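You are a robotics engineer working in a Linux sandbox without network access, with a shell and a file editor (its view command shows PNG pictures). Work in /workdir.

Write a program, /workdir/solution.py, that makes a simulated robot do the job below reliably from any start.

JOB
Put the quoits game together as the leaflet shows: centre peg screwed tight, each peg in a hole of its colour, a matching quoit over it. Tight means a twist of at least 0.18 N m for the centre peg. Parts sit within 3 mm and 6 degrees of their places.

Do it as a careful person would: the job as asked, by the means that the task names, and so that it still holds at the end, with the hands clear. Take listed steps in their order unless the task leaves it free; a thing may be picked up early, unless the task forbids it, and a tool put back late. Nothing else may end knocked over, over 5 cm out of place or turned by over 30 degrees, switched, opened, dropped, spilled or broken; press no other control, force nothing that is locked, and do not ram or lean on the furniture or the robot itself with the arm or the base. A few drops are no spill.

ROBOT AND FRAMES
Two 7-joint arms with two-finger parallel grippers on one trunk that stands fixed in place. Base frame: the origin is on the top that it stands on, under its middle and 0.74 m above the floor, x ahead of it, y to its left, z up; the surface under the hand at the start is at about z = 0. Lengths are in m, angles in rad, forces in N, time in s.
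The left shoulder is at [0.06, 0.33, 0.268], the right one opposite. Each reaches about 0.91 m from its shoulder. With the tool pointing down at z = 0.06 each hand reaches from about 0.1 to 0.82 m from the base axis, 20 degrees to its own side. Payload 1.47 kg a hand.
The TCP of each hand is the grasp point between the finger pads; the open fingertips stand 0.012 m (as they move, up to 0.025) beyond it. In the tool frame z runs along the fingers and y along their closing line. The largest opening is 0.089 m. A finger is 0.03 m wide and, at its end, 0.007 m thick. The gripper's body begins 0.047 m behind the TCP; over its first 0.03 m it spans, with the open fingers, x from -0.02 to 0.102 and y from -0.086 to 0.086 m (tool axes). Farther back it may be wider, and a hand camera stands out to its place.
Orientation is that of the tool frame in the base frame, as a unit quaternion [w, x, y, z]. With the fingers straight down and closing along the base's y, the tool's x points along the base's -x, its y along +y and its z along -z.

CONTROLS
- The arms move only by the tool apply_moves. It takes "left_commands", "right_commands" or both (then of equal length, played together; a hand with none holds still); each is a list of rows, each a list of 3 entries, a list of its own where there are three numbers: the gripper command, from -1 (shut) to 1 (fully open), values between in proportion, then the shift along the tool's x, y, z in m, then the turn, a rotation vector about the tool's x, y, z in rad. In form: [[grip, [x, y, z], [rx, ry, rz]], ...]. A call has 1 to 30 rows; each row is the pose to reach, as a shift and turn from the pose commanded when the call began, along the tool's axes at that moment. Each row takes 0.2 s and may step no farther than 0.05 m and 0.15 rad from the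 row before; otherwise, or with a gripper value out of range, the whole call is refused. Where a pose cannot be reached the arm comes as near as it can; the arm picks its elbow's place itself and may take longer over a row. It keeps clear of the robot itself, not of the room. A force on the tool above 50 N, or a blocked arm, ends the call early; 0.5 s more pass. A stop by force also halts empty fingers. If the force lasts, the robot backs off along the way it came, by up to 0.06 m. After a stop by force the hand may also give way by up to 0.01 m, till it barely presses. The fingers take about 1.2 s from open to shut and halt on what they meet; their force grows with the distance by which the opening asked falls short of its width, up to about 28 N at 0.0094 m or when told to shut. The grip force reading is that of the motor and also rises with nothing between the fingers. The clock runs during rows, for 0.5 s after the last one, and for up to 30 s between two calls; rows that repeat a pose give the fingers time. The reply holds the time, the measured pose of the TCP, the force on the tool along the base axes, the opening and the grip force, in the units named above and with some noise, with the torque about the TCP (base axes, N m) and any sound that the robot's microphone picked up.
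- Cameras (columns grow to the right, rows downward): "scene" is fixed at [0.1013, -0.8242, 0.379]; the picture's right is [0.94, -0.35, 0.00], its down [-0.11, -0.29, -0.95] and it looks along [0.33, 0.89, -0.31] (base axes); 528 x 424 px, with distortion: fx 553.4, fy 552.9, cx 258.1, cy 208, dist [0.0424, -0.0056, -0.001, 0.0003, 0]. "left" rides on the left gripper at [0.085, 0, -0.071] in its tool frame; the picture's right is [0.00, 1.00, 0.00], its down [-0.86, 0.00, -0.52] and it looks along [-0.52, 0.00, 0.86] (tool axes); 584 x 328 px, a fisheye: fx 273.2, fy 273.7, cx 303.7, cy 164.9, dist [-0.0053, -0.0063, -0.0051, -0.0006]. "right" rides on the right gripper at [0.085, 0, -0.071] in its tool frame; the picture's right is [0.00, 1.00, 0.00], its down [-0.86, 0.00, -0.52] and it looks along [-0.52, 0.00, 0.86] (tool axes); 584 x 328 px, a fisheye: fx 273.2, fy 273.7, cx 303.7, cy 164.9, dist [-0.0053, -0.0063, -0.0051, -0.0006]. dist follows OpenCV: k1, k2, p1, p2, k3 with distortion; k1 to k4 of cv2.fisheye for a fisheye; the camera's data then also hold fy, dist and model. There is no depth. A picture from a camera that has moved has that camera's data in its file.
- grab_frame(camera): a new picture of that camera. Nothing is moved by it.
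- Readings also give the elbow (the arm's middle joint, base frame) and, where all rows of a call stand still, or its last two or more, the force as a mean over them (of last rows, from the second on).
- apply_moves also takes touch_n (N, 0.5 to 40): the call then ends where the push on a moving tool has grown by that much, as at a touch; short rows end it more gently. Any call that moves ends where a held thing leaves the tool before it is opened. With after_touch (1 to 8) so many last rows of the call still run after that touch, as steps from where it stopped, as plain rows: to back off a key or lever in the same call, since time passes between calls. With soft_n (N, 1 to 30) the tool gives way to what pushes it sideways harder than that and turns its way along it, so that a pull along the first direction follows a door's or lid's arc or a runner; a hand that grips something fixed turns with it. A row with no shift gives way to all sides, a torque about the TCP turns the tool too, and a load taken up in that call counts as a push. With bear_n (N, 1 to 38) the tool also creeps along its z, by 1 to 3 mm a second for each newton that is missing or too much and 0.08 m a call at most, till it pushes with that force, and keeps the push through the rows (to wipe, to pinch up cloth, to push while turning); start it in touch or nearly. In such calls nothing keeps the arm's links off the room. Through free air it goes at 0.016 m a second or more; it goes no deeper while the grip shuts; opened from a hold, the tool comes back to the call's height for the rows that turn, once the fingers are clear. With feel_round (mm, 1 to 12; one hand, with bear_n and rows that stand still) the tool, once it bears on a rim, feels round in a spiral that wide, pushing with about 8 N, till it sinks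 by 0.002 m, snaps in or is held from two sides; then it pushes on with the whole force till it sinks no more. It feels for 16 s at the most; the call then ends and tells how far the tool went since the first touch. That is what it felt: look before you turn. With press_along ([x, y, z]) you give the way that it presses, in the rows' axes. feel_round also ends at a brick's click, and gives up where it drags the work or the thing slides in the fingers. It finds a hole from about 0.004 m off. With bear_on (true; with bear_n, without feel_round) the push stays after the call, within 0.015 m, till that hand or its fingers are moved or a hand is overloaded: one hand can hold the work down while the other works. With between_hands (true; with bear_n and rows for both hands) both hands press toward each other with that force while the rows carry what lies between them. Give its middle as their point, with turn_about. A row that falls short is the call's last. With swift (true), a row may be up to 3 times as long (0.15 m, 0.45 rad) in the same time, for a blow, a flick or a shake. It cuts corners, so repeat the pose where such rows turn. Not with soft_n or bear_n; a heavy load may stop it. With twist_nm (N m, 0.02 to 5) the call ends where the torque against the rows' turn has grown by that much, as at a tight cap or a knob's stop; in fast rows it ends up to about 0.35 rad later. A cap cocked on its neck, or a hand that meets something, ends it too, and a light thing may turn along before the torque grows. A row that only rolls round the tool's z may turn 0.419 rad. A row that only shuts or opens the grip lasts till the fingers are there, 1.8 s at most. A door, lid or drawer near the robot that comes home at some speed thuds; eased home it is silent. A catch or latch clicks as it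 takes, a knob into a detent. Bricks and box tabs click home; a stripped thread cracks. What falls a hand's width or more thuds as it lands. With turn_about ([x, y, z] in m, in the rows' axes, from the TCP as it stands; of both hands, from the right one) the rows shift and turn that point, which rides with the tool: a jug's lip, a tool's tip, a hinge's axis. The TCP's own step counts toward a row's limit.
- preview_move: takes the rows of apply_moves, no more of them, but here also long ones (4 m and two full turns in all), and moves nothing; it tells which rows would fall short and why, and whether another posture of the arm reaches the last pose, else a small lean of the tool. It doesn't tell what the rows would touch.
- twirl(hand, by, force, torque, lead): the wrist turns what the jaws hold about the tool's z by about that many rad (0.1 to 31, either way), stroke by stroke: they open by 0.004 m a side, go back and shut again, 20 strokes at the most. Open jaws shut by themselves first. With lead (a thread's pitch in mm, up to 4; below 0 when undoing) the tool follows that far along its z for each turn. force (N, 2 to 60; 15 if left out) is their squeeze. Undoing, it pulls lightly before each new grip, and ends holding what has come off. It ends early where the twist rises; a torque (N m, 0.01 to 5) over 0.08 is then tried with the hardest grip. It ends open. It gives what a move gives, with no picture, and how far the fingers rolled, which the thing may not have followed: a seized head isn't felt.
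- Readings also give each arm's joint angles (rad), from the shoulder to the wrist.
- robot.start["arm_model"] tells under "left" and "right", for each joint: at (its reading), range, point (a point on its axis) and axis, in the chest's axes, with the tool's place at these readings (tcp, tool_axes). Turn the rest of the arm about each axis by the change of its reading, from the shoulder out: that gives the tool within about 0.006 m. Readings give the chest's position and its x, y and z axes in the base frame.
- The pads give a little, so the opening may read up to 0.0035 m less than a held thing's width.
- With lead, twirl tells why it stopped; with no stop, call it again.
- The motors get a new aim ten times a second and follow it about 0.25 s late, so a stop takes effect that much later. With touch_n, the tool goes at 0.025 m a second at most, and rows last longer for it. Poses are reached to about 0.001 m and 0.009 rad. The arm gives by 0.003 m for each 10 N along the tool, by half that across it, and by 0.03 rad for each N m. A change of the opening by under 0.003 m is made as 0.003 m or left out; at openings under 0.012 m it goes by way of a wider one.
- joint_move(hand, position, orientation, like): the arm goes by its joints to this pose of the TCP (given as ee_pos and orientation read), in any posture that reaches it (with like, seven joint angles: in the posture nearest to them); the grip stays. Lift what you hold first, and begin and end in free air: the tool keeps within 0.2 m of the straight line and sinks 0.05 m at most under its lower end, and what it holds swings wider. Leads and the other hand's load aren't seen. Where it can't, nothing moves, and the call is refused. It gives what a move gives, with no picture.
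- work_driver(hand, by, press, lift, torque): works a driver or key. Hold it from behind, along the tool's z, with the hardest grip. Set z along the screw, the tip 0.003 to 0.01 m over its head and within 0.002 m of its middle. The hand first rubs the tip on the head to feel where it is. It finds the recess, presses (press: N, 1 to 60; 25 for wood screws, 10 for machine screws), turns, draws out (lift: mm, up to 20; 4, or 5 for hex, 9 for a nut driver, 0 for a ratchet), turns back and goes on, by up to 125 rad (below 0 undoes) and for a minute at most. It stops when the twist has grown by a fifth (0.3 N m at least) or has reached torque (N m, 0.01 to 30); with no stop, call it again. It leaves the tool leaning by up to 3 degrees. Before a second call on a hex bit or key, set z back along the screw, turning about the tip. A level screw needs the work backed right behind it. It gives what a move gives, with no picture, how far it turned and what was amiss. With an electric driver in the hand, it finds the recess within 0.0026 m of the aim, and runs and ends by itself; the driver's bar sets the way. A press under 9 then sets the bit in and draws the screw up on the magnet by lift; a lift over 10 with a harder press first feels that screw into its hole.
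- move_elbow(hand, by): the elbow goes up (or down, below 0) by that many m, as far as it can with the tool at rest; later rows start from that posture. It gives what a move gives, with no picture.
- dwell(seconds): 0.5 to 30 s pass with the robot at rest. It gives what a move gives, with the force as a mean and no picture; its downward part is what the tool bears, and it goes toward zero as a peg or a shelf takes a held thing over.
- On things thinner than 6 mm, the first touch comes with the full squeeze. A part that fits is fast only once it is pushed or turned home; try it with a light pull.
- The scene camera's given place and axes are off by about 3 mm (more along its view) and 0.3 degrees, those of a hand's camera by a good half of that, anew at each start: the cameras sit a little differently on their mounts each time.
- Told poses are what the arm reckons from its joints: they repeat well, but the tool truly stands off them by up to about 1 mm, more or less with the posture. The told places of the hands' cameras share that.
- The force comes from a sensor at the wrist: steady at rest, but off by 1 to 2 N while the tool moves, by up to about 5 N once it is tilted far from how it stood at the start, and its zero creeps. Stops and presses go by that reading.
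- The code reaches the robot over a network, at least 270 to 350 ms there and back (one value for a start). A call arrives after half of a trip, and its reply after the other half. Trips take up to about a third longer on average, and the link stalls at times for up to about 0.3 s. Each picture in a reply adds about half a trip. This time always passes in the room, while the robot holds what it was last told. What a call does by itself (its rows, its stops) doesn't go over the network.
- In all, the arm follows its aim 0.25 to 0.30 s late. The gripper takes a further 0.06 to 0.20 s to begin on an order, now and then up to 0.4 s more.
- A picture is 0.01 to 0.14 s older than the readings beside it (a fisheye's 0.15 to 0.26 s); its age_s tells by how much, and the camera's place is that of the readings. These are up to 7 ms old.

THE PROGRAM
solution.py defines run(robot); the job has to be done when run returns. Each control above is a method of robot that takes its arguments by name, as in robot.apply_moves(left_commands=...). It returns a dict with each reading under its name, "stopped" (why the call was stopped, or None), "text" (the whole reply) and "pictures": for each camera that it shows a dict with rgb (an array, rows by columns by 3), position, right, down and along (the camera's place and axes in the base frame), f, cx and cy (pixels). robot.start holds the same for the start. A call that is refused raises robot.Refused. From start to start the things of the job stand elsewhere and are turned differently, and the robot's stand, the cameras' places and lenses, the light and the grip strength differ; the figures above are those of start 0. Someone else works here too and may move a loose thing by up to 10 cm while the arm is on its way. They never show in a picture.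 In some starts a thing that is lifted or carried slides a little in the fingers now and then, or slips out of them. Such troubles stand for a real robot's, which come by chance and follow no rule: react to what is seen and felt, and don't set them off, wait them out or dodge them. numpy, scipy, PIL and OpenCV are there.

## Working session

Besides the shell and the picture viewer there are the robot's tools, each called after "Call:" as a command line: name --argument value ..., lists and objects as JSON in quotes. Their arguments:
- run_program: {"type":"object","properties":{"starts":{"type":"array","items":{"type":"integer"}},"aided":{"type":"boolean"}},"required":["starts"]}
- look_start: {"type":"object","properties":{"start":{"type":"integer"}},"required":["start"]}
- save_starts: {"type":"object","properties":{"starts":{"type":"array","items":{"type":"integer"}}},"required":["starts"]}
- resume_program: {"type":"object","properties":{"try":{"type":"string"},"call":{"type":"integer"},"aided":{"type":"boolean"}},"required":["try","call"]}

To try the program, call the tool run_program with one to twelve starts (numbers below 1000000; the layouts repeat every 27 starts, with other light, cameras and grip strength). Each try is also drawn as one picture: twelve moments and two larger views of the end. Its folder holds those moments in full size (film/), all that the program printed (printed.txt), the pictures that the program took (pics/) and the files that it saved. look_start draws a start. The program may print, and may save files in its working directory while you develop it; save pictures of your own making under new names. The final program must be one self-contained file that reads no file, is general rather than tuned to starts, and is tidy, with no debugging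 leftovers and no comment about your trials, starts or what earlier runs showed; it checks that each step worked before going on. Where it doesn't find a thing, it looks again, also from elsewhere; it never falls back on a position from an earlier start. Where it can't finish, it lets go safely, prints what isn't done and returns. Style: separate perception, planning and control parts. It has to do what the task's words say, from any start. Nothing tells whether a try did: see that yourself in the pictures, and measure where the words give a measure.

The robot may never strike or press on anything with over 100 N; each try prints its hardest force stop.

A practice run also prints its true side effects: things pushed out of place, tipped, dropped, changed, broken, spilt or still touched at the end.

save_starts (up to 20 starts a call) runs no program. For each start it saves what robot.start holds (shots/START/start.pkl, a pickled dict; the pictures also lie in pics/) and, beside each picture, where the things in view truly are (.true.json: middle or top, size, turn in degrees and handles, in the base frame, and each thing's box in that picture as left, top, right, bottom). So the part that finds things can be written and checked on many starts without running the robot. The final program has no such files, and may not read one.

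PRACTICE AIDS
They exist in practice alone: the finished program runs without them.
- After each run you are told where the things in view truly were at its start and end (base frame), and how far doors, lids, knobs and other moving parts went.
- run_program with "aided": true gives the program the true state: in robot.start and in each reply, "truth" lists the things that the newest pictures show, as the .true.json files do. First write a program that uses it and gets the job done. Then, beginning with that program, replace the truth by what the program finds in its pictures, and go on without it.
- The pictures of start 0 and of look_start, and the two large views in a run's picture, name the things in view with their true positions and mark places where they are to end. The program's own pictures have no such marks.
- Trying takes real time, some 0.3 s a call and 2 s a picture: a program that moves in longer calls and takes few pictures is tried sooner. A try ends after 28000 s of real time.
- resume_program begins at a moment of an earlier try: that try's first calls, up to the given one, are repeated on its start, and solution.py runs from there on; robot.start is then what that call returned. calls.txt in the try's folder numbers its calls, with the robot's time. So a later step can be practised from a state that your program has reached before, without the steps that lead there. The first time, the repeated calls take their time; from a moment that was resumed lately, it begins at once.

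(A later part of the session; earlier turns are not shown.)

```bash
cd /workdir && cat src/60_plan.py
```

```text
# =============================================================================
# PLANNING
# =============================================================================

# ---- Grips ------------------------------------------------------------------

WIDTH = {"bar": BAR[1], "quoit": 2 * QUOIT_TUBE, "peg": 2 * PEG_RADIUS, "centre peg": 2 * CENTRE_RADIUS}
OPENING = {"bar": 0.066, "quoit": 0.032, "peg": 0.038, "centre peg": 0.046}
RELEASE = {"bar": 0.058, "quoit": 0.021, "peg": 0.032, "centre peg": 0.04}
PALM = 0.047  # how far behind the TCP the gripper's body begins
LIFT = 0.105
STROKE = 4.4  # how far the wrist turns the centre peg at a time
NO_BALLS = np.zeros((0, 4))


def on_a_peg(part):
    return part.kind == "quoit" and part.pose[2, 3] > 0.01


def opening_for(part):
    return RELEASE[part.kind] if on_a_peg(part) else OPENING[part.kind]


def holds(part, gap):
    """Whether shut fingers at this opening have the part between them; the pads give a little."""
    return -0.0045 < gap - WIDTH[part.kind] < (0.0065 if part.kind == "quoit" else 0.003)


def centred(planned, reached):
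    """The grip once the shutting fingers have centred and squared the part."""
    error = reached @ inverse(planned)
    return shift(error[0, 3], 0, error[2, 3]) @ turn(y=rotvec(error)[1]) @ planned


def resting_pose(part):
    """The pose into which a part settles when it is let go of."""
    x, y, z = part.pose[:3, 3]
    if part.lying:
        return lying_pose(part, *part.middle[:2], np.arctan2(part.pose[1, 2], part.pose[0, 2]))
    levels = {"bar": [0.0], "peg": [0.0, BAR[2] - TENON_LENGTH]}.get(part.kind, [0.0, BAR[2]])
    return flat_pose(x, y, heading(part.pose), min(levels, key=lambda level: abs(level - z)))


def low_grip(part, pose, point, yaw, degrees):
    """Fingers on a part that lies on the table, their lowest corner just clear of it."""
    pitch, tip = np.radians(degrees), finger_reach(WIDTH[part.kind])
    axes = tool_down(yaw, pitch)
    x, y, _ = point - carry(axes, [-0.016 * np.clip(degrees / 45, -1, 1), 0, tip])
    return inverse(shift(x, y, 0.002 + tip * np.cos(pitch) + 0.016 * abs(np.sin(pitch))) @ axes) @ pose


def grips_of(part):
    """Ways to hold a part, as (cost, the part's pose in the tool frame), the cheapest first."""
    if part.kind == "bar":  # beside the middle, which has to stay free for the other bar
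        grips = [(far + facing + tilt, low_grip(part, shift(), np.array([x, 0, 0]), yaw, degrees))
                 for x, far in ((-0.045, 0), (-0.07, 1.5)) for yaw, facing in ((0, 0), (np.pi, 0.6))
                 for degrees, tilt in ((0, 0), (22, 0.4), (-22, 0.8), (40, 1.2))]
    elif part.kind == "quoit":  # by its wall, tilted so that the hand passes beside the peg
        grips = [(cost, low_grip(part, shift(), np.array([0, side * QUOIT_RADIUS, 0]), 0, degrees))
                 for degrees, cost in ((50, 0), (58, 0.6), (35, 0.8), (0, 0.9), (20, 1.0), (-22, 1.4)) for side in (1, -1)]
    elif part.lying:  # from the head's side, so that it can be stood up
        pose = lying_pose(part)
        grips = [(cost, low_grip(part, pose, carry(pose, [0, 0, 0.64 * part.rod[1]]), yaw, degrees))
                 for yaw, degrees, cost in ((np.pi, 45, 0), (np.pi, 55, 0.3), (np.pi, 35, 0.6),
                                            (np.pi, 0, 1), (0, 0, 1), (0, 35, 1.5))]
    else:
        grips = [(cost, inverse(shift(z=0.07) @ tool_down(0, np.radians(degrees)) @ shift(z=-0.007)))
                 for degrees, cost in ((0, 0), (18, 0.7), (-18, 1.0), (36, 1.6), (-36, 2.2))]
    return sorted(grips, key=lambda grip: grip[0])


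def same_poses(part, pose):
    """The poses in which a part looks the same as in this one, and a cost for each."""
    if part.at(pose).lying:
        return pose @ flat_poses([[0, 0]], [0, -0.25, 0.25]), np.array([0, 1.0, 1.0])
    count = 2 if part.kind == "bar" else 24
    return pose @ flat_poses([[0, 0]], np.arange(count) * 2 * np.pi / count), np.zeros(count)


class HoleSearch:
    """The odds on where a hole is, round its measured place, after the touches that missed it."""

    def __init__(self):
        steps = np.linspace(-0.003, 0.003, 31)
        self.offsets = lattice(steps, steps, [0])[:, :2].reshape(31, 31, 2)
        self.odds = (1 + np.sum(self.offsets ** 2, axis=-1) / 0.0009 ** 2) ** -2

    def missed(self, offset):
        self.odds *= 0.15 + 0.85 * ramp(np.linalg.norm(self.offsets - offset, axis=-1), 0.0003, 0.0007)

    def best(self):
        return self.offsets.reshape(-1, 2)[np.argmax(ndimage.gaussian_filter(self.odds, 2.0))]


def gap_between(centres, radii, others, other_radii):
    """Least gap between each of a stack of sphere sets and another set, or the same stack of sets."""
    squares = (np.sum(centres ** 2, axis=-1)[..., None] + np.sum(others ** 2, axis=-1)[..., None, :]
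               - 2 * centres @ np.swapaxes(others, -1, -2))
    return np.min(np.sqrt(np.maximum(squares, 0)) - radii[:, None] - other_radii, axis=(-2, -1))


# ---- Postures and paths -----------------------------------------------------

class Space:
    """The room that one arm has: solids, spheres of the other arm, the table and the arm itself."""
    LINK_MARGIN = 0.01

    def __init__(self, arm, solids, spheres):
        self.arm, self.solids, self.spheres = arm, solids, spheres
        self.bounds = [np.abs(s.pose[:3, :3]) @ s.half + s.rounding for s in solids]

    def room_for(self, centres, radii):
        room = np.full(len(centres), 0.05)
        low, high = (centres - radii[:, None]).min(axis=1), (centres + radii[:, None]).max(axis=1)
        for solid, bound in zip(self.solids, self.bounds):
            near = np.all((low - 0.05 < solid.pose[:3, 3] + bound) & (high + 0.05 > solid.pose[:3, 3] - bound), axis=1)
            if near.any():
                room[near] = np.minimum(room[near], np.min(solid.distance(centres[near]) - radii, axis=1))
        return np.minimum(room, gap_between(centres, radii, self.spheres[:, :3], self.spheres[:, 3]))

    def hand_room(self, poses, tool_balls):
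        """Clearance of the hand alone; its fingertips may come down to the table."""
        centres = tool_balls[:, :3] @ poses[:, :3, :3].transpose(0, 2, 1) + poses[:, None, :3, 3]
        floor = np.min(centres[..., 2] - 1.15 * tool_balls[:, 3], axis=1) + 0.004
        own = self.arm.link_balls[self.arm.ball_link == 0]
        room = np.minimum(self.room_for(centres, tool_balls[:, 3]), gap_between(centres, tool_balls[:, 3], own[:, :3], own[:, 3]))
        return np.minimum(room, np.where(floor > 0, floor + 0.012, floor))

    def arm_room(self, postures, tool_balls):
        """Clearance of the links from everything, and of the hand from the links."""
        centres, radii = self.arm.spheres(postures, tool_balls)
        link = np.r_[self.arm.ball_link, np.full(len(tool_balls), 7)]
        moving, outer, inner = (link > 1) & (link < 7), link > 4, link < 3
        own = gap_between(centres[:, outer], radii[outer], centres[:, inner], radii[inner])
        floor = np.min(centres[:, moving, 2] - radii[moving], axis=1)
        return np.min([own, floor, self.room_for(centres[:, moving], radii[moving])], axis=0) - self.LINK_MARGIN

    def room(self, postures, tool_balls):
        postures = np.atleast_2d(postures)
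        return np.minimum(self.arm_room(postures, tool_balls), self.hand_room(self.arm.tool(postures), tool_balls))


def awkwardness(arm, postures):
    """Cost of postures: a swung elbow, a flipped or straight wrist, a stretched arm, joints near their stops."""
    _, _, twist, elbow, wrist, bend, roll = postures.T
    to_stop = np.minimum(postures - arm.limits[:, 0], arm.limits[:, 1] - postures)
    return (0.7 * twist ** 2 + 0.2 * wrist ** 2 + 0.04 * roll ** 2 + 1.5 * (bend < 0) + 2 * ramp(elbow, 1.2, 0.55)
            + 2 * ramp(np.abs(bend), 0.45, 0.1) + np.sum(ramp(to_stop, 0.45, 0.1), axis=1))


def find_path(space, start, goal, tool_balls):
    """Postures between which the arm can go straight, in its joints, from start to goal."""
    arm, random = space.arm, np.random.default_rng(0)
    ends = np.array([start, goal])
    nodes = [ends]
    for rise in (0.05, 0.12, 0.22):
        raised, missing = arm.follow(ends, shift(z=rise) @ arm.tool(ends))
        nodes.append(raised[missing < 0.02])
    mixed = start + random.uniform(-0.1, 1.1, (240, 1)) * (goal - start)
    mixed[:160] += random.normal(size=(160, 7)) * [0.35, 0.35, 0.15, 0.4, 0.3, 0.4, 0.6] - [0, 0.25, 0, 0.1, 0, -0.2, 0]
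    mixed[160:, 1:6] = [-0.4, 0, 1.3, 0, 1.6] + random.normal(size=(80, 5)) * [0.25, 0.2, 0.35, 0.5, 0.5]
    end_room = np.minimum(space.room(ends, tool_balls) - 0.002, 0.02)
    end_balls = arm.spheres(ends, tool_balls)[0]

    def passable(a, b):
        reach = np.abs(b - a) @ [0.8, 0.8, 0.5, 0.6, 0.3, 0.35, 0.2]
        postures = np.linspace(a, b, int(reach / 0.025) + 2)
        from_ends = np.linalg.norm(arm.spheres(postures, tool_balls)[0][:, None] - end_balls, axis=-1).max(axis=-1)
        needed = np.minimum(np.min(end_room + 0.12 * np.maximum(from_ends - 0.03, 0), axis=1), 0.02)
        return np.all(space.room(postures, tool_balls) > needed)

    if passable(start, goal):
        return [goal]
    nodes = np.vstack(nodes + [mixed[space.room(mixed, tool_balls) > 0.025]])
    nodes = nodes[(np.arange(len(nodes)) < 2) | arm.within_limits(nodes)]
    lengths = np.linalg.norm((nodes[:, None] - nodes) * [1.5, 1.5, 1, 1, 0.6, 0.6, 0.3], axis=-1) + 0.3
    tried = set()
    while len(tried) < 600:
        before = csgraph.dijkstra(lengths, indices=0, return_predecessors=True)[1]
        if before[1] < 0:
            break
        route = [1]
        while route[0] != 0:
            route.insert(0, before[route[0]])
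        for a, b in zip(route, route[1:]):
            if (a, b) not in tried and not passable(nodes[a], nodes[b]):
                lengths[a, b] = lengths[b, a] = 0
            tried |= {(a, b), (b, a)}
            if not lengths[a, b]:
                break
        else:
            return list(nodes[route[1:]])
    return None


def legs_of(arm, start, goal):
    """Splits a joint move so that on each leg the tool stays near its straight line."""
    points = arm.tool(np.linspace(start, goal, 9))[:, :3, 3]
    strays = np.linalg.norm(points - np.linspace(points[0], points[-1], 9), axis=1).max()
    if strays < 0.1 and points[:, 2].min() > min(points[[0, -1], 2]) - 0.025:
        return [goal]
    return legs_of(arm, start, (start + goal) / 2) + legs_of(arm, (start + goal) / 2, goal)


@dataclass
class Reach:
    """A way for a hand to come straight down to a pose, while the other arm rests in `park`."""
    hand: str
    contact: np.ndarray
    lift: float
    posture: np.ndarray  # above the contact pose by `lift`
    park: np.ndarray
    cost: float
    grip: np.ndarray = None


def other_hand(hand):
    return HANDS[hand == "left"]


def cheapest(reaches):
    return min((reach for reach in reaches if reach), key=lambda reach: reach.cost, default=None)


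class Planner:
    """Plans moves among `parts`, from the arms' present `postures`; it keeps both lists by reference."""

    def __init__(self, arms, room, parts, postures):
        self.arms, self.room, self.parts, self.postures = arms, room, parts, postures
        self.fixtures = mast_solids() + room.solids() + [s for arm in arms.values() for s in foot_solids(arm)]
        self.attempt, self.failures = None, []  # the contact pose tried last, and those that went wrong
        self.parks = {}
        for hand, arm in arms.items():
            parks = np.array([[yaw, *shape] for yaw in np.linspace(-2.8, 2.8, 17)
                              for shape in ((-0.45, 0, 1.25, 0, 2.1, 0), (0.2, 0, 0.75, 0, 1.5, 0), (-0.3, 0, 1.8, 0, 1.6, 0))])
            parks = parks[self.space(hand, []).room(parks, hand_balls(FULL_GAP)) > 0.025]
            self.parks[hand] = (parks, *arm.spheres(parks, hand_balls(FULL_GAP)))

    def space(self, hand, parts, other_posture=None):
        """Without a posture, only the column of the other arm counts."""
        other = self.arms[other_hand(hand)]
        if other_posture is None:
            spheres = np.vstack([other.link_balls[other.ball_link == 0], balls(other.shoulder - [[0, 0, 0.06], [0, 0, 0]], 0.07)])
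        else:
            centres, radii = other.spheres(other_posture, hand_balls(FULL_GAP))
            spheres = np.c_[centres[0], radii + 0.005]
        return Space(self.arms[hand], self.fixtures + [s for part in parts for s in part.solids()], spheres)

    def avoid_last_attempt(self):
        if self.attempt is not None:
            self.failures.append(self.attempt)
        self.attempt = None

    def others(self, part):
        return [other for other in self.parts if other is not part]

    def park_beside(self, hand, trail, tool_balls):
        """A rest for the other arm, clear of these postures: the present one if that will do."""
        other = other_hand(hand)
        parks, centres, radii = self.parks[other]
        own, own_radii = self.arms[hand].spheres(trail, tool_balls)
        gaps = np.min([gap_between(centres, radii, step, own_radii) for step in own], axis=0)
        effort = np.abs(parks - self.postures[other]).sum(axis=1)
        outward = np.abs(self.arms[other].tool(parks)[:, 1, 3])
        best = np.argmin(np.where(effort < 0.7, -1.0, 0.15 * effort - outward) + 6 * ramp(gaps, 0.1, 0.02) + 99 * (gaps < 0.02))
        return parks[best] if gaps[best] >= 0.02 else None

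    def reach(self, hand, contacts, costs, gaps, parts, load=NO_BALLS, lifts=(LIFT,), spin=0.0):
        """The cheapest of the contact poses that the hand can come down to, or None.

        `gaps` are the openings that the hand will have there, `load` the spheres of what it takes
        or brings, and `spin` how far it will roll each way about its z.
        """
        arm, space = self.arms[hand], self.space(hand, parts)
        empty = np.vstack([hand_balls(gap) for gap in gaps])
        laden = np.vstack([empty, load])
        for failure in self.failures:
            costs = costs + 1.5 * (np.max(np.abs(contacts - failure) * [1, 1, 1, 10], axis=(1, 2)) < 0.4)
        postures, index = arm.postures(contacts, (0, 0.35, -0.35, 0.75, -0.75, 1.2, -1.2))
        best = None
        for extra, lift in enumerate(lifts if len(index) else ()):
            room = np.full(len(contacts), -1.0)
            alive = np.unique(index)
            room[alive] = space.hand_room(contacts[alive], empty)
            heights = np.linspace(0, lift, int(lift / 0.02) + 1)[1:]
            for height in heights:
                alive = alive[room[alive] > 0.002]
                if len(alive):
                    raised = shift(z=height) @ contacts[alive]
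                    room[alive] = np.minimum(room[alive], space.hand_room(raised, laden if height > 0.03 else empty))
            totals = (costs[index] + 0.8 * extra + 2 * ramp(room[index], 0.014, 0.002) + awkwardness(arm, postures)
                      + 0.04 * np.abs(postures - self.postures[hand]).sum(axis=1) + 2 * bool(spin) * np.abs(postures[:, 6]))
            order = [k for k in np.argsort(totals) if room[index[k]] > 0.002]
            if order:
                order = np.array(order)[space.arm_room(postures[order], empty) > 0]
            for k in order[:12]:
                if best and best.cost <= totals[k]:
                    break
                contact = contacts[index[k]]
                ways = [[shift(z=height) @ contact for height in np.linspace(0, lift, 3)]]
                ways += [[contact @ turn(z=roll) for roll in np.linspace(0, side * spin, 7)] for side in (1, -1) if spin]
                trails = [self.trail(space, postures[k], way, empty) for way in ways]
                park = None if any(t is None for t in trails) else self.park_beside(hand, np.vstack(trails), laden)
                if park is not None:
                    tight = ramp(space.arm_room(np.vstack(trails), empty).min(), 0.02, 0)
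                    best = cheapest([best, Reach(hand, contact, lift, trails[0][-1], park, totals[k] + tight)])
        return best

    @staticmethod
    def trail(space, posture, poses, tool_balls):
        """The postures that the arm passes when its rows lead through these poses, if it has room."""
        trail = []
        for pose in poses:
            (reached,), missing = space.arm.follow(posture, pose)
            if missing[0] > 0.001 or (trail and np.abs(reached - posture)[:6].max() > 0.7):
                return None
            posture = reached
            trail.append(posture)
        trail = np.array(trail)
        fine = space.arm.within_limits(trail).all() and trail[:, 3].min() > 0.55 and space.room(trail, tool_balls).min() > 0
        return trail if fine else None

    def picking(self, hand, part, grip, parts=None):
        poses, costs = same_poses(part, part.pose)
        reach = self.reach(hand, poses @ inverse(grip), costs, (opening_for(part), WIDTH[part.kind]),
                           self.others(part) if parts is None else parts, moved_balls(grip, part.balls()),
                           (LIFT,) if on_a_peg(part) else (LIFT, 0.06))
        return reach and replace(reach, grip=grip)

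    def placing(self, hand, part, grip, goals, parts=None, spin=0.0):
        poses, costs = map(np.concatenate, zip(*(same_poses(part, goal) for goal in goals)))
        reach = self.reach(hand, poses @ inverse(grip), costs, (RELEASE[part.kind],),
                           self.others(part) if parts is None else parts, moved_balls(grip, part.balls()), spin=spin)
        return reach and replace(reach, grip=grip)

    def turning(self, peg, parts=None):
        """The way to hold the centre peg from above with room for a whole stroke."""
        return cheapest(self.placing(hand, peg, grips_of(peg)[0][1], [peg.pose], parts, STROKE / 2) for hand in HANDS)

    def transfer(self, part, goals, hands=HANDS, parts=None):
        """The best way to take a part with which the same hand can bring it to one of the goals."""
        best = None
        for cost, grip in grips_of(part):
            for hand in hands:
                if best and best.cost < cost + (2.0 if part.kind == "quoit" else 0.5):
                    return best
                pick = self.picking(hand, part, grip, parts)
                place = pick and self.placing(hand, part, grip, goals, parts)
                if place:
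                    best = cheapest([best, replace(pick, cost=cost + pick.cost + place.cost)])
        return best

    def still_fits(self, reach, contact, part, tool_balls):
        """Whether a reach also serves for a contact pose that a closer look has corrected."""
        change = inverse(reach.contact) @ contact
        if np.linalg.norm(change[:3, 3]) > 0.025 or np.linalg.norm(rotvec(change)) > 0.2:
            return False
        way = np.array([shift(z=height) @ contact for height in np.linspace(0, reach.lift, 6)])
        return self.space(reach.hand, self.others(part)).hand_room(way, tool_balls).min() > 0

    def picking_cost(self, hand, part):
        """What it costs this hand to take the part, with only tall neighbours in the way."""
        tall = [other for other in self.others(part) if other.kind in ("peg", "holder")]
        best = np.inf
        for cost, grip in grips_of(part):
            reach = cost + 0.5 < best and self.picking(hand, part, grip, tall)
            if reach:
                best = min(best, cost + reach.cost)
        return best

    def viewing(self, target, height, avoid=()):
        """A pose from which a hand's camera has a free view of a point, unlike the eyes in `avoid`."""
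        poses, costs = [], []
        for yaw in np.arange(12) * np.pi / 6:
            for pitch, cost in ((0.3, 0), (0, 0.2), (0.7, 0.3), (-0.25, 1.0), (1.15, 1.2)):
                for distance in (height, 1.4 * height):
                    poses.append(shift(*target) @ tool_down(yaw, pitch) @ shift(*-(EYE + distance * GAZE)))
                    costs.append(cost + 2 * (distance / height - 1))
        poses, costs = np.array(poses), np.array(costs)
        eyes = poses[:, :3, :3] @ EYE + poses[:, :3, 3]
        sight = eyes[:, None] + np.linspace(0, 0.85, 12)[:, None] * (target - eyes[:, None])
        for eye in avoid:
            costs = costs + 4 * ramp(np.linalg.norm(eyes - eye, axis=1), 0.15, 0.03)
        reaches = []
        for hand in HANDS:
            arm = self.arms[hand]
            columns = arm.link_balls[arm.ball_link < 2]
            free = np.minimum(self.space(hand, []).room_for(sight, np.zeros(12)),
                              gap_between(sight, np.zeros(12), columns[:, :3], columns[:, 3])) > 0.012
            if free.any():
                reaches.append(self.reach(hand, poses[free], costs[free], (FULL_GAP,), self.parts, lifts=(0.0,)))
        return cheapest(reaches)

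    def path(self, hand, goal, tool_balls, parts):
        space = self.space(hand, parts, self.postures[other_hand(hand)])
        path = space.room(goal, tool_balls)[0] > -0.003 and find_path(space, self.postures[hand], goal, tool_balls)
        if not path:
            raise NoWay(f"the {hand} arm finds no free way")
        return [leg for a, b in zip([self.postures[hand]] + path, path) for leg in legs_of(self.arms[hand], a, b)]
```

```bash
cd /workdir && cat src/70_site.py src/80_body.py
```

```text
# ---- Where to build, and where to put things aside --------------------------

def footprint():
    """Discs that cover the finished game, seen from above."""
    arm = np.array([[0.05, 0, 0, 0.03], [HOLE_OFFSET, 0, 0, QUOIT_RADIUS + QUOIT_TUBE]])
    return np.vstack([moved_balls(turn(z=quarter * np.pi / 2), arm) for quarter in range(4)])


def plan_gap(poses, spheres, others):
    """Gap, seen from above, between `spheres` at each of the poses and other spheres."""
    centres = spheres[:, :3] @ poses[:, :3, :3].transpose(0, 2, 1) + poses[:, None, :3, 3]
    return gap_between(centres[..., :2], spheres[:, 3], others[:, :2], others[:, 3])


def fixed_shadow(planner):
    """Discs that cover the robot's feet and the leaflet."""
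    leaflet = balls(lattice(np.linspace(-0.18, 0.18, 9), [-0.065, 0, 0.065], [0]), 0.04)
    return np.vstack([balls([[0, 0, 0], [-0.06, 0, 0]], 0.07), moved_balls(planner.room.leaflet, leaflet)]
                     + [balls(arm.shoulder, 0.1) for arm in planner.arms.values()])


def in_the_way(site, part):
    """Whether a loose part has to go before the bars can be laid. The upper bar only has to let the lower one in."""
    if part.name == "lower bar" or part.kind == "peg" and not part.lying:
        return False
    needed = part.balls() if part.kind == "bar" else footprint()
    return plan_gap(site[None], needed, part.placed_balls())[0] < 0.012


def table_places(planner, inset, cell=0.025):
    places = lattice(np.arange(-0.4, 0.9, cell), np.arange(-1.0, 1.0, cell), [0])
    return places[planner.room.inset(places) > inset]


def strain(planner, hand, points):
    """Cost of working at points with the fingers straight down: none at a comfortable distance."""
    shoulder = planner.arms[hand].shoulder[:2]
    distance = np.linalg.norm(points[..., :2] - shoulder, axis=-1)
    way = points[..., None, :2] + np.linspace(0, 0.8, 8)[:, None] * (shoulder - points[..., None, :2])
    past_mast = np.linalg.norm(way - [-0.08, 0], axis=-1).min(axis=-1)
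    return (4 * ramp(distance, 0.33, 0.2) ** 2 + 4 * ramp(distance, 0.56, 0.73) ** 2 + 2 * ramp(past_mast, 0.17, 0.08)
            + 20 * ((distance < 0.2) | (distance > 0.72)))


def site_trouble(planner, site, peg_hands, holder):
    """Cost of the moves at a site, or infinity if a step cannot be done there."""
    game = finished_game(site)
    total = 0.0
    for count, part in reversed(list(enumerate(game))):
        there = holder + (game[:count] if part.kind != "peg" else [p for p in game[:7] if p is not part])
        grips = grips_of(part)[:{"bar": 4, "quoit": 2}.get(part.kind, 1)]
        spin = STROKE / 2 if part.kind == "centre peg" else 0.0
        reach = cheapest(planner.placing(hand, part, grip, [part.pose], there, spin)
                         for hand in (peg_hands if part.kind == "peg" else HANDS) for _, grip in grips)
        if not reach:
            return np.inf
        total += reach.cost
    return total


def choose_site(planner):
    """The pose of the lower bar at which the game is built with the fewest and easiest moves."""
    parts = [part for part in planner.parts if part.kind != "holder"]
    holder = [part for part in planner.parts if part.kind == "holder"]
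    lower = next(part for part in parts if part.name == "lower bar")
    effort = {part: {hand: planner.picking_cost(hand, part) for hand in HANDS} for part in parts}
    sites = np.concatenate([lower.pose[None], flat_poses(table_places(planner, 0.16), np.arange(6) * np.pi / 12)])
    fixed = np.vstack([fixed_shadow(planner)] + [part.placed_balls() for part in holder])
    room = plan_gap(sites, footprint(), fixed)
    costs = 3 * ramp(room, 0.1, 0.01) ** 2 + 2 * ramp(planner.room.inset(sites[:, :3, 3]), 0.22, 0.16) + 100 * (room < 0.01)
    costs[1:] += 2.0
    holes = circle(HOLE_OFFSET, count=4) @ sites[:, :3, :3].transpose(0, 2, 1) + sites[:, None, :3, 3]
    at_holes = {hand: strain(planner, hand, holes).mean(axis=1) for hand in HANDS}
    at_middle = {hand: strain(planner, hand, sites[:, :3, 3]) for hand in HANDS}
    for part in parts:
        work = at_holes if part.kind in ("peg", "quoit") else at_middle
        direct = np.min([work[hand] + min(effort[part][hand], 30) for hand in HANDS], axis=0)
        passed_on = np.minimum(*work.values()) + min(*effort[part].values(), 30) + (25 if part.kind == "peg" else 3)
        costs += np.minimum(direct, passed_on)
        if part is not lower and part.kind != "peg":
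            gap = plan_gap(sites, footprint(), part.placed_balls())
            costs += 2.5 * (gap < 0.02) + 0.7 * ramp(gap, 0.06, 0.02)
    peg_hands = [hand for hand in HANDS if all(effort[part][hand] < np.inf for part in parts if part.kind == "peg")] or HANDS
    best, best_cost = None, np.inf
    for _ in range(30):
        k = np.argmin(costs)
        if costs[k] + 3 > best_cost or costs[k] == np.inf:
            break
        site = sites[k]
        if k and abs(wrap(heading(site) - heading(lower.pose), np.pi)) > np.pi / 4:
            site = site @ turn(z=np.pi / 2)
        total = costs[k] + 0.4 * site_trouble(planner, site, peg_hands, holder)
        if total < best_cost:
            best, best_cost = site, total
        turned = np.abs(wrap(np.arctan2(sites[:, 1, 0], sites[:, 0, 0]) - heading(site), np.pi / 2))
        costs[(np.linalg.norm(sites[:, :2, 3] - site[:2, 3], axis=1) < 0.04) & (turned < 0.3)] = np.inf
    if best is None:
        raise Trouble("there is no place on the table at which both arms can build the game")
    return best


def free_spots(planner, part, site, hands, upright=False):
    """Poses on the bare table, clear of the game's place, at which these hands can work on a part."""
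    places = table_places(planner, 0.07)
    local = lying_pose(part) if part.is_rod and not upright else np.eye(4)
    turns = 1 if part.kind == "quoit" or upright else 12
    poses = flat_poses(places, np.arange(turns) * (np.pi if part.kind == "bar" else 2 * np.pi) / turns, local)
    taken = np.vstack([fixed_shadow(planner), moved_balls(site, footprint())] + [p.placed_balls() for p in planner.others(part)])
    middles = poses[:, :3, :3] @ carry(inverse(part.pose), part.middle) + poses[:, :3, 3]
    costs = sum(strain(planner, hand, middles) for hand in hands) + np.linalg.norm(middles - part.middle, axis=1)
    costs += 0.5 * np.linalg.norm(middles - site[:3, 3], axis=1) + 30 * (np.linalg.norm((middles - part.middle)[:, :2], axis=1) < 0.04)
    poses, middles, costs = (array[costs < 25] for array in (poses, middles, costs))
    room = plan_gap(poses, part.balls(), taken) if len(poses) else np.zeros(0)
    ends = part.balls()[:, :3] @ poses[:, :3, :3].transpose(0, 2, 1) + poses[:, None, :3, 3]
    costs += 3 * ramp(room, 0.08, 0.02) ** 2 + np.where((room > 0.02) & (planner.room.inset(ends).min(axis=1) > 0.04), 0, np.inf)
    for _ in range(12):
        if not len(costs) or costs.min() == np.inf:
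            return
        best = np.argmin(costs)
        yield poses[best]
        costs[np.linalg.norm(middles - middles[best], axis=1) < 0.05] = np.inf


def stopover(planner, part, site, goals):
    """The way to take a part and a spot to bring it to, from which it can go on to one of the goals, if any."""
    others = planner.others(part)
    points = np.array([goal[:3, 3] for goal in goals] or [part.middle])
    costs = {(taker, bringer): planner.picking_cost(taker, part) + strain(planner, bringer, points).min() + (taker != bringer)
             for taker in HANDS for bringer in HANDS}
    for taker, bringer in sorted((pair for pair in costs if costs[pair] < 25), key=costs.get):
        for spot in free_spots(planner, part, site, {taker, bringer}, part.is_rod):
            reach = planner.transfer(part, [spot], [taker])
            if reach and (not goals or planner.transfer(part.at(spot), goals, [bringer], others)):
                return reach, spot
    return None
# =============================================================================
# CONTROL
# =============================================================================

# ---- Plain moves ------------------------------------------------------------

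class Body:
    """The robot: its newest readings, its cameras and its hands."""

    def __init__(self, robot):
        self.robot, self.readings, self.postures = robot, {}, {}
        self.arms = {name: Arm(robot.start, name) for name in HANDS}
        self.hands = {name: Hand(self, name) for name in HANDS}
        self.mounts = {camera: np.eye(4) for camera in robot.start["pictures"]}
        self.note(robot.start)

    def note(self, reply):
        self.readings.update(reply)
        self.postures.update({name: np.array(self.readings[f"{name}_joint angles"]) for name in HANDS})

    def command(self, control, **arguments):
        """Calls one of the robot's controls; returns why it was stopped, or None."""
        try:
            reply = getattr(self.robot, control)(**arguments)
        except self.robot.Refused as refusal:
            raise Trouble(f"a move was refused ({refusal})") from refusal
        self.note(reply)
        return reply["stopped"]

    def view(self, camera, picture=None):
        """A new picture, or the given one, with the robot itself left out."""
        view = View(picture or self.robot.grab_frame(camera=camera)["pictures"][camera], self.mounts[camera])
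        for name, arm in self.arms.items():
            centres, radii = arm.spheres(self.postures[name], hand_balls(self.hands[name].gap))
            view.hide(np.c_[centres[0], radii])
        view.hide(mast_balls())
        return view

    def look_round(self):
        """Views from both hand cameras while the wrists roll through most of a turn."""
        wrists = {name: self.postures[name][6] * self.arms[name].signs[6] for name in HANDS}
        steps = {name: -np.copysign(min(1.56, (abs(wrist) + 2.85) / 3), wrist) for name, wrist in wrists.items()}
        views = {name: [] for name in HANDS}
        for _ in range(3):
            rows = {f"{name}_commands": self.hands[name].rows(np.zeros(3), steps[name] * UP, 4) for name in HANDS}
            self.command("apply_moves", twist_nm=1.5, **rows)
            for name in HANDS:
                views[name].append(self.view(name))
        return views


class Hand:
    """One arm's readings and moves. Moves that are not meant to touch anything fail if they are stopped."""

    def __init__(self, body, name):
        self.body, self.name, self.grip_order = body, name, 1.0

    def reading(self, what):
        return self.body.readings[f"{self.name}_{what}"]

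    @property
    def pose(self):
        pose = shift(*self.reading("ee_pos"))
        pose[:3, :3] = Rotation.from_quat(np.roll(self.reading("orientation"), -1)).as_matrix()
        return pose

    @property
    def posture(self):
        return self.body.postures[self.name]

    @property
    def gap(self):
        return self.reading("finger_gap")

    def rows(self, way, twist, count):
        """Even steps to a shift and turn along the tool's axes, and a row of rest."""
        shares = np.minimum(np.arange(1, count + 2) / count, 1)
        return [[self.grip_order, (share * way).tolist(), (share * twist).tolist()] for share in shares]

    def play(self, way, twist, count, **options):
        return self.body.command("apply_moves", **{f"{self.name}_commands": self.rows(way, twist, count)}, **options)

    def go(self, pose, step, **options):
        relative = inverse(self.pose) @ pose
        way, twist = relative[:3, 3], rotvec(relative)
        count = int(max(np.linalg.norm(way) / step, np.linalg.norm(twist) / 0.1)) + 1
        return self.play(way, twist, min(count, 29), **options)

    def expect_free(self, stopped):
        if stopped:
            raise Trouble(f"the {self.name} arm was {stopped}")

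    def move(self, pose):
        self.expect_free(self.go(pose, 0.025))

    def rise(self, height):
        self.move(shift(z=height) @ self.pose)

    def feel_toward(self, pose, force=5.0, step=0.005):
        """Goes toward a pose; returns whether it touched something on the way."""
        return bool(self.go(pose, step, touch_n=force))

    def roll(self, angle, step, **options):
        return self.play(np.zeros(3), angle * UP, int(abs(angle) / step) + 1, **options)

    def order_gap(self, gap):
        self.grip_order = float(np.clip(2 * gap / FULL_GAP - 1, -1, 1))

    def set_gap(self, gap):
        self.order_gap(gap)
        self.play(np.zeros(3), np.zeros(3), 1)

    def swing(self, posture):
        pose = self.body.arms[self.name].tool(posture)[0]
        orientation = np.roll(Rotation.from_matrix(pose[:3, :3]).as_quat(), 1)
        self.expect_free(self.body.command("joint_move", hand=self.name, position=pose[:3, 3].tolist(),
                                           orientation=orientation.tolist(), like=posture.tolist()))
```

```bash
cd /workdir && cat src/85_work.py src/90_job.py
```

```text
# ---- Checked steps ----------------------------------------------------------

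# Height of a part's own frame while it still stands on what it has to go into, and once it is in.
RIM = {"bar": STUD_TOP - BAR[2] / 2, "centre peg": STUD_TOP, "peg": BAR[2]}
HOME = {"bar": 0.0, "centre peg": BAR[2] + 0.004, "peg": BAR[2] - TENON_LENGTH}
TWIST_WANTED, TWIST_ENOUGH = 0.27, 0.22


class Worker:
    """Looks, takes, carries and fits parts, and checks each of these steps."""

    def __init__(self, body, scene):
        self.body, self.scene = body, scene
        self.planner = Planner(body.arms, scene.room, scene.parts, body.postures)
        self.hand = body.hands["right"]
        self.grip = None  # the held part's pose in the tool frame

    # -- Getting there

    def swing(self, hand, posture):
        held, load = self.scene.held, NO_BALLS
        if held:
            held.pose = self.hand.pose @ self.grip
            load = moved_balls(self.grip, held.balls()) if hand is self.hand else NO_BALLS
        parts = self.planner.others(held) if hand is self.hand else self.scene.parts
        for leg in self.planner.path(hand.name, posture, np.vstack([hand_balls(hand.gap), load]), parts):
            hand.swing(leg)
            self.check_hold()

    def travel(self, reach):
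        """Puts the other arm to rest and brings the hand above the contact pose."""
        hand, other = self.body.hands[reach.hand], self.body.hands[other_hand(reach.hand)]
        if np.abs(other.posture - reach.park).sum() > 0.7:
            try:
                self.swing(other, reach.park)
            except NoWay:
                self.rest(hand, np.linspace(other.posture, reach.park, 5))
                self.swing(other, reach.park)
        self.hand = hand
        self.planner.attempt = reach.contact
        self.swing(hand, reach.posture)

    def rest(self, hand, other_trail):
        park = self.planner.park_beside(other_hand(hand.name), other_trail, hand_balls(FULL_GAP))
        if park is None:
            raise NoWay(f"the {hand.name} arm finds no place to rest")
        self.swing(hand, park)

    def lift_clear(self):
        """Straight up, until the fingers and what they hold are above the pegs."""
        lowest = self.hand.pose[2, 3] - 0.03
        if self.scene.held:
            lowest = min(lowest, moved_balls(self.hand.pose @ self.grip, self.scene.held.balls())[:, 2].min() - 0.01)
        if lowest < 0.1:
            self.hand.feel_toward(shift(z=min(0.125 - lowest, 0.125)) @ self.hand.pose, 15.0)

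    # -- Looking

    def look(self):
        return self.body.view(self.hand.name)

    def look_at(self, point, height, avoid=()):
        reach = self.planner.viewing(point, height, avoid=avoid)
        if reach:
            self.travel(reach)
        return reach and self.look()

    def seek(self, views=()):
        """Looks from more and more places until all parts are found."""
        scene, visited = self.scene, []
        first = [] if views else [part.middle * [1, 1, 0] for part in scene.missing]
        views = list(views)
        for _ in range(14):
            known = [part for part in scene.parts if part.is_rod or part.kind == "quoit"] if first else []
            hints = scene.take_stock([view.without(known) for view in views]) if views else []
            if not set(scene.missing) - {scene.holder}:
                return
            for point in first + hints:
                if all(np.linalg.norm(point - other) > 0.1 for other in visited):
                    visited.append(point)
                    view = self.look_at(point, 0.3)
                    if view:
                        views.append(view)
                        break
        raise Trouble("not found: " + ", ".join(part.name for part in scene.missing))

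    def check_hold(self):
        part = self.scene.held
        if part and not holds(part, self.hand.gap):
            part.pose, self.scene.held = self.hand.pose @ self.grip, None
            self.scene.lose(part)
            raise Trouble(f"the {part.name} slipped out of the fingers")

    def measure_grip(self, view):
        part, tool = self.scene.held, self.hand.pose
        support, found = find_in_hand(view, part.at(tool @ self.grip), tool)
        if support > 0.4:
            self.grip = inverse(tool) @ found.pose
        part.pose = tool @ self.grip
        return support > 0.4

    # -- Taking and letting go

    def take(self, part, reach):
        """Picks a part up. Returns False, with an empty hand, if it has been moved since the plan was made."""
        self.body.hands[reach.hand].set_gap(opening_for(part))
        self.travel(reach)
        hand = self.hand
        if part not in self.scene.track(self.look()):
            self.scene.lose(part)
            raise Trouble(f"the {part.name} is not where it was seen")
        contact = nearest_same(part, part.pose, reach.contact @ reach.grip) @ inverse(reach.grip)
        if not self.planner.still_fits(reach, contact, part, hand_balls(opening_for(part))):
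            return False
        hand.move(shift(z=reach.lift) @ contact)
        if hand.feel_toward(contact) and hand.pose[2, 3] > contact[2, 3] + 0.003:
            raise Trouble(f"the fingers met something on their way down to the {part.name}")
        hand.set_gap(0.0)
        if not holds(part, hand.gap):
            hand.set_gap(opening_for(part))
            raise Trouble(f"the fingers did not close on the {part.name}")
        self.scene.held, self.grip = part, centred(reach.grip, inverse(hand.pose) @ part.pose)
        hand.rise(reach.lift)
        self.check_hold()
        return True

    def let_go(self):
        part, hand = self.scene.held, self.hand
        part.pose, self.scene.held = resting_pose(part.at(hand.pose @ self.grip)), None
        hand.set_gap(RELEASE[part.kind])
        hand.rise(LIFT)

    def aim(self, pose, height=0.0):
        """The tool's pose that brings the held part `height` above a pose like this one."""
        return shift(z=height) @ nearest_same(self.scene.held, pose, self.hand.pose @ self.grip) @ inverse(self.grip)

    def height(self):
        return (self.hand.pose @ self.grip)[2, 3]

    def bring(self, seats):
        """Carries the held part to above the handiest of the seats, and returns that seat."""
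        part = self.scene.held
        for _ in range(3):
            reach = self.planner.placing(self.hand.name, part, self.grip, [seat.pose for seat in seats])
            if not reach:
                break
            self.travel(reach)
            seat = min(seats, key=lambda seat: apart(seat.pose, reach.contact @ self.grip))
            view = self.look()
            if not self.measure_grip(view) and seat.bar:
                raise Trouble(f"the {part.name} is not seen in the fingers")
            if seat.bar not in self.scene.track(view) + [None] and not self.scene.measure_seat(view, seat):
                raise Trouble(f"the {seat.bar.name} is not where it was seen")
            if self.planner.still_fits(reach, self.aim(seat.pose), part, hand_balls(RELEASE[part.kind])):
                self.hand.move(self.aim(seat.pose, LIFT))
                return seat
        raise Trouble(f"the {part.name} cannot be brought to its place")

    def lower_to(self, pose, height):
        if self.hand.feel_toward(self.aim(pose, height), 4.0):
            self.check_hold()
            raise Trouble(f"the {self.scene.held.name} met something on its way down")

    def set_down(self, seat):
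        """Lowers the held part until it rests, and lets go."""
        part = self.scene.held
        self.lower_to(seat.pose, 0.012)
        if seat.bar:
            view = self.look()
            self.measure_grip(view)
            self.scene.measure_seat(view, seat)
        self.hand.move(self.aim(seat.pose, 0.006))
        touched = self.hand.feel_toward(self.aim(seat.pose, -0.012), 2.5, 0.0015)
        self.check_hold()
        if not touched:
            raise Trouble(f"the {part.name} found nothing to rest on")
        self.let_go()

    # -- Fitting

    def insert(self, seat):
        """Feels for the hole with light touches, lowers the held part into its seat and lets go."""
        hand, part = self.hand, self.scene.held
        rim, home = RIM[part.kind] - seat.pose[2, 3], HOME[part.kind] - seat.pose[2, 3]
        self.lower_to(seat.pose, rim + 0.012)
        search = HoleSearch()
        for attempt in range(24):
            if attempt % 4 == 0:
                view = self.look()
                self.measure_grip(view)
                self.scene.measure_seat(view, seat)
            target = shift(*search.best()) @ seat.pose
            for _ in range(2):
                hand.feel_toward(self.aim(target, rim + 0.003), 4.0, 0.003)
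                if apart(hand.pose @ self.grip, target) < 0.0004:
                    break
            hand.feel_toward(self.aim(target, home - 0.004), 2.5, 0.001)
            self.check_hold()
            height = self.height() - seat.pose[2, 3]
            if height < home + 0.003:
                return self.let_go()
            search.missed((hand.pose @ self.grip - seat.pose)[:2, 3])
            if abs(height - rim) < 0.005:
                self.grip = inverse(hand.pose) @ shift(z=rim - height) @ hand.pose @ self.grip
            hand.rise(max(rim - height, 0) + 0.006)
        raise Trouble(f"the {part.name} does not go into its place")

    def confirm(self, seat, view):
        """Whether the picture shows the seat's part in its place; one that lies beside it counts as loose again."""
        support, found = self.scene.find_seated(view, seat)
        if support > 0.45 and not self.scene.is_in_place(seat, found):
            seat.part.pose, seat.part = resting_pose(found), None
            raise Trouble(f"the {found.name} does not sit right")
        return support > 0.45

    def screw_tight(self):
        """Turns the centre peg home stroke by stroke. Pressing down keeps the cross from turning along."""
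        peg, seat = self.scene.centre, self.scene.seats[2]
        reach = self.planner.turning(peg)
        if not reach:
            raise Trouble("no hand has room to turn the centre peg")
        self.body.hands[reach.hand].set_gap(OPENING[peg.kind])
        self.travel(reach)
        hand = self.hand
        if not {self.scene.lower, self.scene.upper} & set(self.scene.track(self.look())):
            raise Trouble("the cross is not where it was seen")

        def middle():
            return shift(*(seat.pose - reach.contact @ reach.grip)[:3, 3]) @ reach.contact

        def take_hold(roll):
            hand.expect_free(hand.roll(roll - rotvec(inverse(middle()) @ hand.pose)[2], 0.4))
            self.scene.measure_seat(self.look(), seat)
            hand.feel_toward(middle() @ turn(z=roll))
            hand.set_gap(0.0)
            if not holds(peg, hand.gap):
                hand.set_gap(OPENING[peg.kind])
                raise Trouble("the fingers did not close on the centre peg")

        def open_up():
            hand.order_gap(RELEASE[peg.kind])
            hand.play(-0.005 * UP, np.zeros(3), 1)
            hand.set_gap(RELEASE[peg.kind])

        hand.move(shift(z=LIFT) @ middle())
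        if hand.feel_toward(middle()):
            raise Trouble("the fingers met something on their way down to the centre peg")
        twist = 0.0
        for _ in range(10):
            take_hold(-STROKE / 2)
            stiff = hand.roll(STROKE, 0.25, bear_n=9, twist_nm=0.12)
            open_up()
            if stiff:
                take_hold(0.0)
                twist = self.tighten()
                open_up()
                if twist >= TWIST_ENOUGH:
                    break
        hand.rise(LIFT)
        if twist < TWIST_ENOUGH:
            raise Trouble(f"the centre peg took a twist of only {twist:.2f} N m")

    def tighten(self):
        """Turns on in small steps; returns the highest twist that the peg took."""
        zero, twists = self.hand.reading("moment")[2], []
        while len(twists) < 14 and max(twists, default=0) < TWIST_WANTED:
            self.hand.roll(0.04, 0.025, bear_n=8)
            twists.append(self.hand.reading("moment")[2] - zero)
        return max(twists)
# ---- The job ----------------------------------------------------------------

def survey(body):
    """Finds the room and the parts from where the hands stand, and the hand cameras' true places."""
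    first = {camera: [body.view(camera, picture)] for camera, picture in body.robot.start["pictures"].items()}
    for tries_left in (1, 0):
        for name, views in body.look_round().items():
            first[name] += views
        views = [view for own in first.values() for view in own]
        try:
            scene = Scene(find_room(ColourMap(views, (0.25, 0), 0.95, 0.004)))
            break
        except Trouble:
            if not tries_left:
                raise
            for hand in body.hands.values():
                hand.feel_toward(shift(z=0.08) @ hand.pose)
    scene.take_stock(views)
    flat = [part for part in scene.parts if part.kind in ("bar", "quoit")]
    for name in HANDS:
        body.mounts[name] = calibrate(first[name], flat, body.mounts[name])
    return scene, views


class Job:
    """Decides, from what is known of the parts, which step comes next."""

    def __init__(self, robot):
        self.body = Body(robot)
        self.scene, views = survey(self.body)
        self.worker = Worker(self.body, self.scene)
        self.planner = self.worker.planner
        self.first_views, self.site, self.tight, self.inspected = views, None, False, False

    def undone(self):
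        seats = [f"{seat.name} in its place" for seat in self.scene.seats if not seat.part]
        return seats + ["centre peg tight"] * (not self.tight) + ["last check"] * (not self.inspected)

    def step(self):
        scene = self.scene
        if scene.held:
            return self.put_back()
        if set(scene.missing) - {scene.holder}:
            views, self.first_views = self.first_views, ()
            return self.worker.seek(views)
        self.first_views = ()
        if self.site is None:
            self.site = choose_site(self.planner)
        if scene.upper in scene.built:
            self.site = scene.lower.pose
        else:
            laid = apart(scene.lower.pose, self.site) < 0.015 and abs(wrap(heading(scene.lower.pose) - heading(self.site), np.pi)) < 0.1
            scene.seats[0].part = scene.lower if laid else None
            for part in scene.loose:
                if in_the_way(self.site, part):
                    return self.move_aside(part)
        if scene.centre in scene.built and not self.tight:
            self.worker.screw_tight()
            self.tight = True
            return None
        for stage in (scene.seats[:1], scene.seats[1:2], scene.seats[2:3], scene.seats[3:7], scene.seats[7:]):
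            empty = [seat for seat in stage if not seat.part]
            if empty:
                return self.fill([Seat("lower bar", self.site)] if empty[0] is scene.seats[0] else empty)
        return self.inspect()

    def fill(self, seats):
        """Brings a loose part into one of these seats, or a step nearer to it."""
        worker, plans = self.worker, []
        options = {part: [seat for seat in seats if seat.name == part.name] for part in self.scene.loose}
        options = {part: fitting for part, fitting in options.items() if fitting}
        for part, fitting in options.items():
            reach = not part.lying and self.planner.transfer(part, [seat.pose for seat in fitting])
            plans += [(reach, part)] if reach else []
        if not plans:
            part = next(iter(options))
            return self.make_possible(part, [seat.pose for seat in options[part]])
        reach, part = min(plans, key=lambda plan: plan[0].cost)
        if not worker.take(part, reach):
            return None
        seat = worker.bring(options[part])
        if seat.bar and part.kind != "quoit":
            worker.insert(seat)
        else:
            worker.set_down(seat)
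        view = worker.look()
        if seat.bar:
            seat.part = part
            self.scene.track(view)
            worker.confirm(seat, view)
        else:
            self.scene.track(view)
        return None

    def make_possible(self, part, goals):
        """Stands a peg up, passes a part to the other hand, or moves a neighbour that takes the hand's room."""
        if self.shift_part(part, goals):
            return
        stuck = not any(self.planner.picking(hand, part, grip) for hand in HANDS for _, grip in grips_of(part))
        point = part.middle if stuck else goals[0][:3, 3]
        neighbours = [other for other in self.scene.loose if other is not part and (other.kind != "peg" or other.lying)]
        neighbours.sort(key=lambda other: np.linalg.norm(other.placed_balls()[:, :3] - point, axis=1).min())
        if not any(self.shift_part(other, []) for other in neighbours[:3]):
            raise Trouble(f"no hand can bring the {part.name} to its place")

    def move_aside(self, part):
        goals = [placed.pose for placed in finished_game(self.site) if placed.name == part.name]
        if not self.shift_part(part, goals):
            self.make_possible(part, [])

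    def shift_part(self, part, goals):
        """Moves a part to a free spot from which it can go on to one of the goals; False if there is none."""
        plan = stopover(self.planner, part, self.site, goals)
        if plan and self.worker.take(part, plan[0]):
            self.worker.set_down(self.worker.bring([Seat(part.name, plan[1])]))
            self.scene.track(self.worker.look())
        return bool(plan)

    def put_back(self):
        """Sets the held part down on a free spot."""
        worker, part = self.worker, self.scene.held
        part.pose = worker.hand.pose @ worker.grip
        site = part.pose if self.site is None else self.site
        for upright in (True, False) if part.is_rod else (False,):
            for spot in free_spots(self.planner, part, site, [worker.hand.name], upright):
                if self.planner.placing(worker.hand.name, part, worker.grip, [spot]):
                    return worker.set_down(worker.bring([Seat(part.name, spot)]))
        raise Trouble(f"there is no free spot for the {part.name}")

    def inspect(self):
        """Looks at the finished game from several sides, until each part has been seen in its place."""
        scene, eyes, unseen = self.scene, [], list(self.scene.seats)
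        while unseen and len(eyes) < 4:
            view = self.worker.look_at(unseen[0].pose[:3, 3], 0.27, eyes)
            if not view:
                break
            eyes.append(view.eye)
            scene.track(view)
            unseen = [seat for seat in unseen if not (in_plain_view(view, seat.part) and self.worker.confirm(seat, view))]
        for seat in unseen:
            if seat in scene.seats[3:]:
                scene.lose(seat.part)
                seat.part = None
        if unseen:
            raise Trouble("not seen in place: " + ", ".join(seat.name for seat in unseen))
        self.inspected = True

    def work(self):
        troubles = 0
        for _ in range(90):
            if not self.undone() or troubles > 16:
                return
            try:
                self.step()
            except Trouble as trouble:
                print(f"Trouble: {trouble}")
                troubles += 1
                self.recover()

    def recover(self):
        self.planner.avoid_last_attempt()
        for action in (self.worker.check_hold, self.worker.lift_clear):
            try:
                action()
            except Trouble as trouble:
                print(f"Trouble: {trouble}")

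    def withdraw(self):
        """Lets go of anything still held, and takes the hands away from the game."""
        worker = self.worker
        try:
            if self.scene.held:
                self.put_back()
        except Trouble:
            if self.scene.held:
                worker.hand.feel_toward(shift(z=-worker.hand.pose[2, 3]) @ worker.hand.pose, 3.0)
                worker.let_go()
        worker.lift_clear()
        worker.rest(worker.hand, self.body.postures[other_hand(worker.hand.name)][None])


def run(robot):
    try:
        job = Job(robot)
    except Trouble as trouble:
        print(f"Nothing is done: {trouble}")
        return
    job.work()
    try:
        job.withdraw()
    except Trouble as trouble:
        print(f"Trouble: {trouble}")
    print("Not done: " + "; ".join(job.undone()) if job.undone() else "The quoits game is put together.")
```

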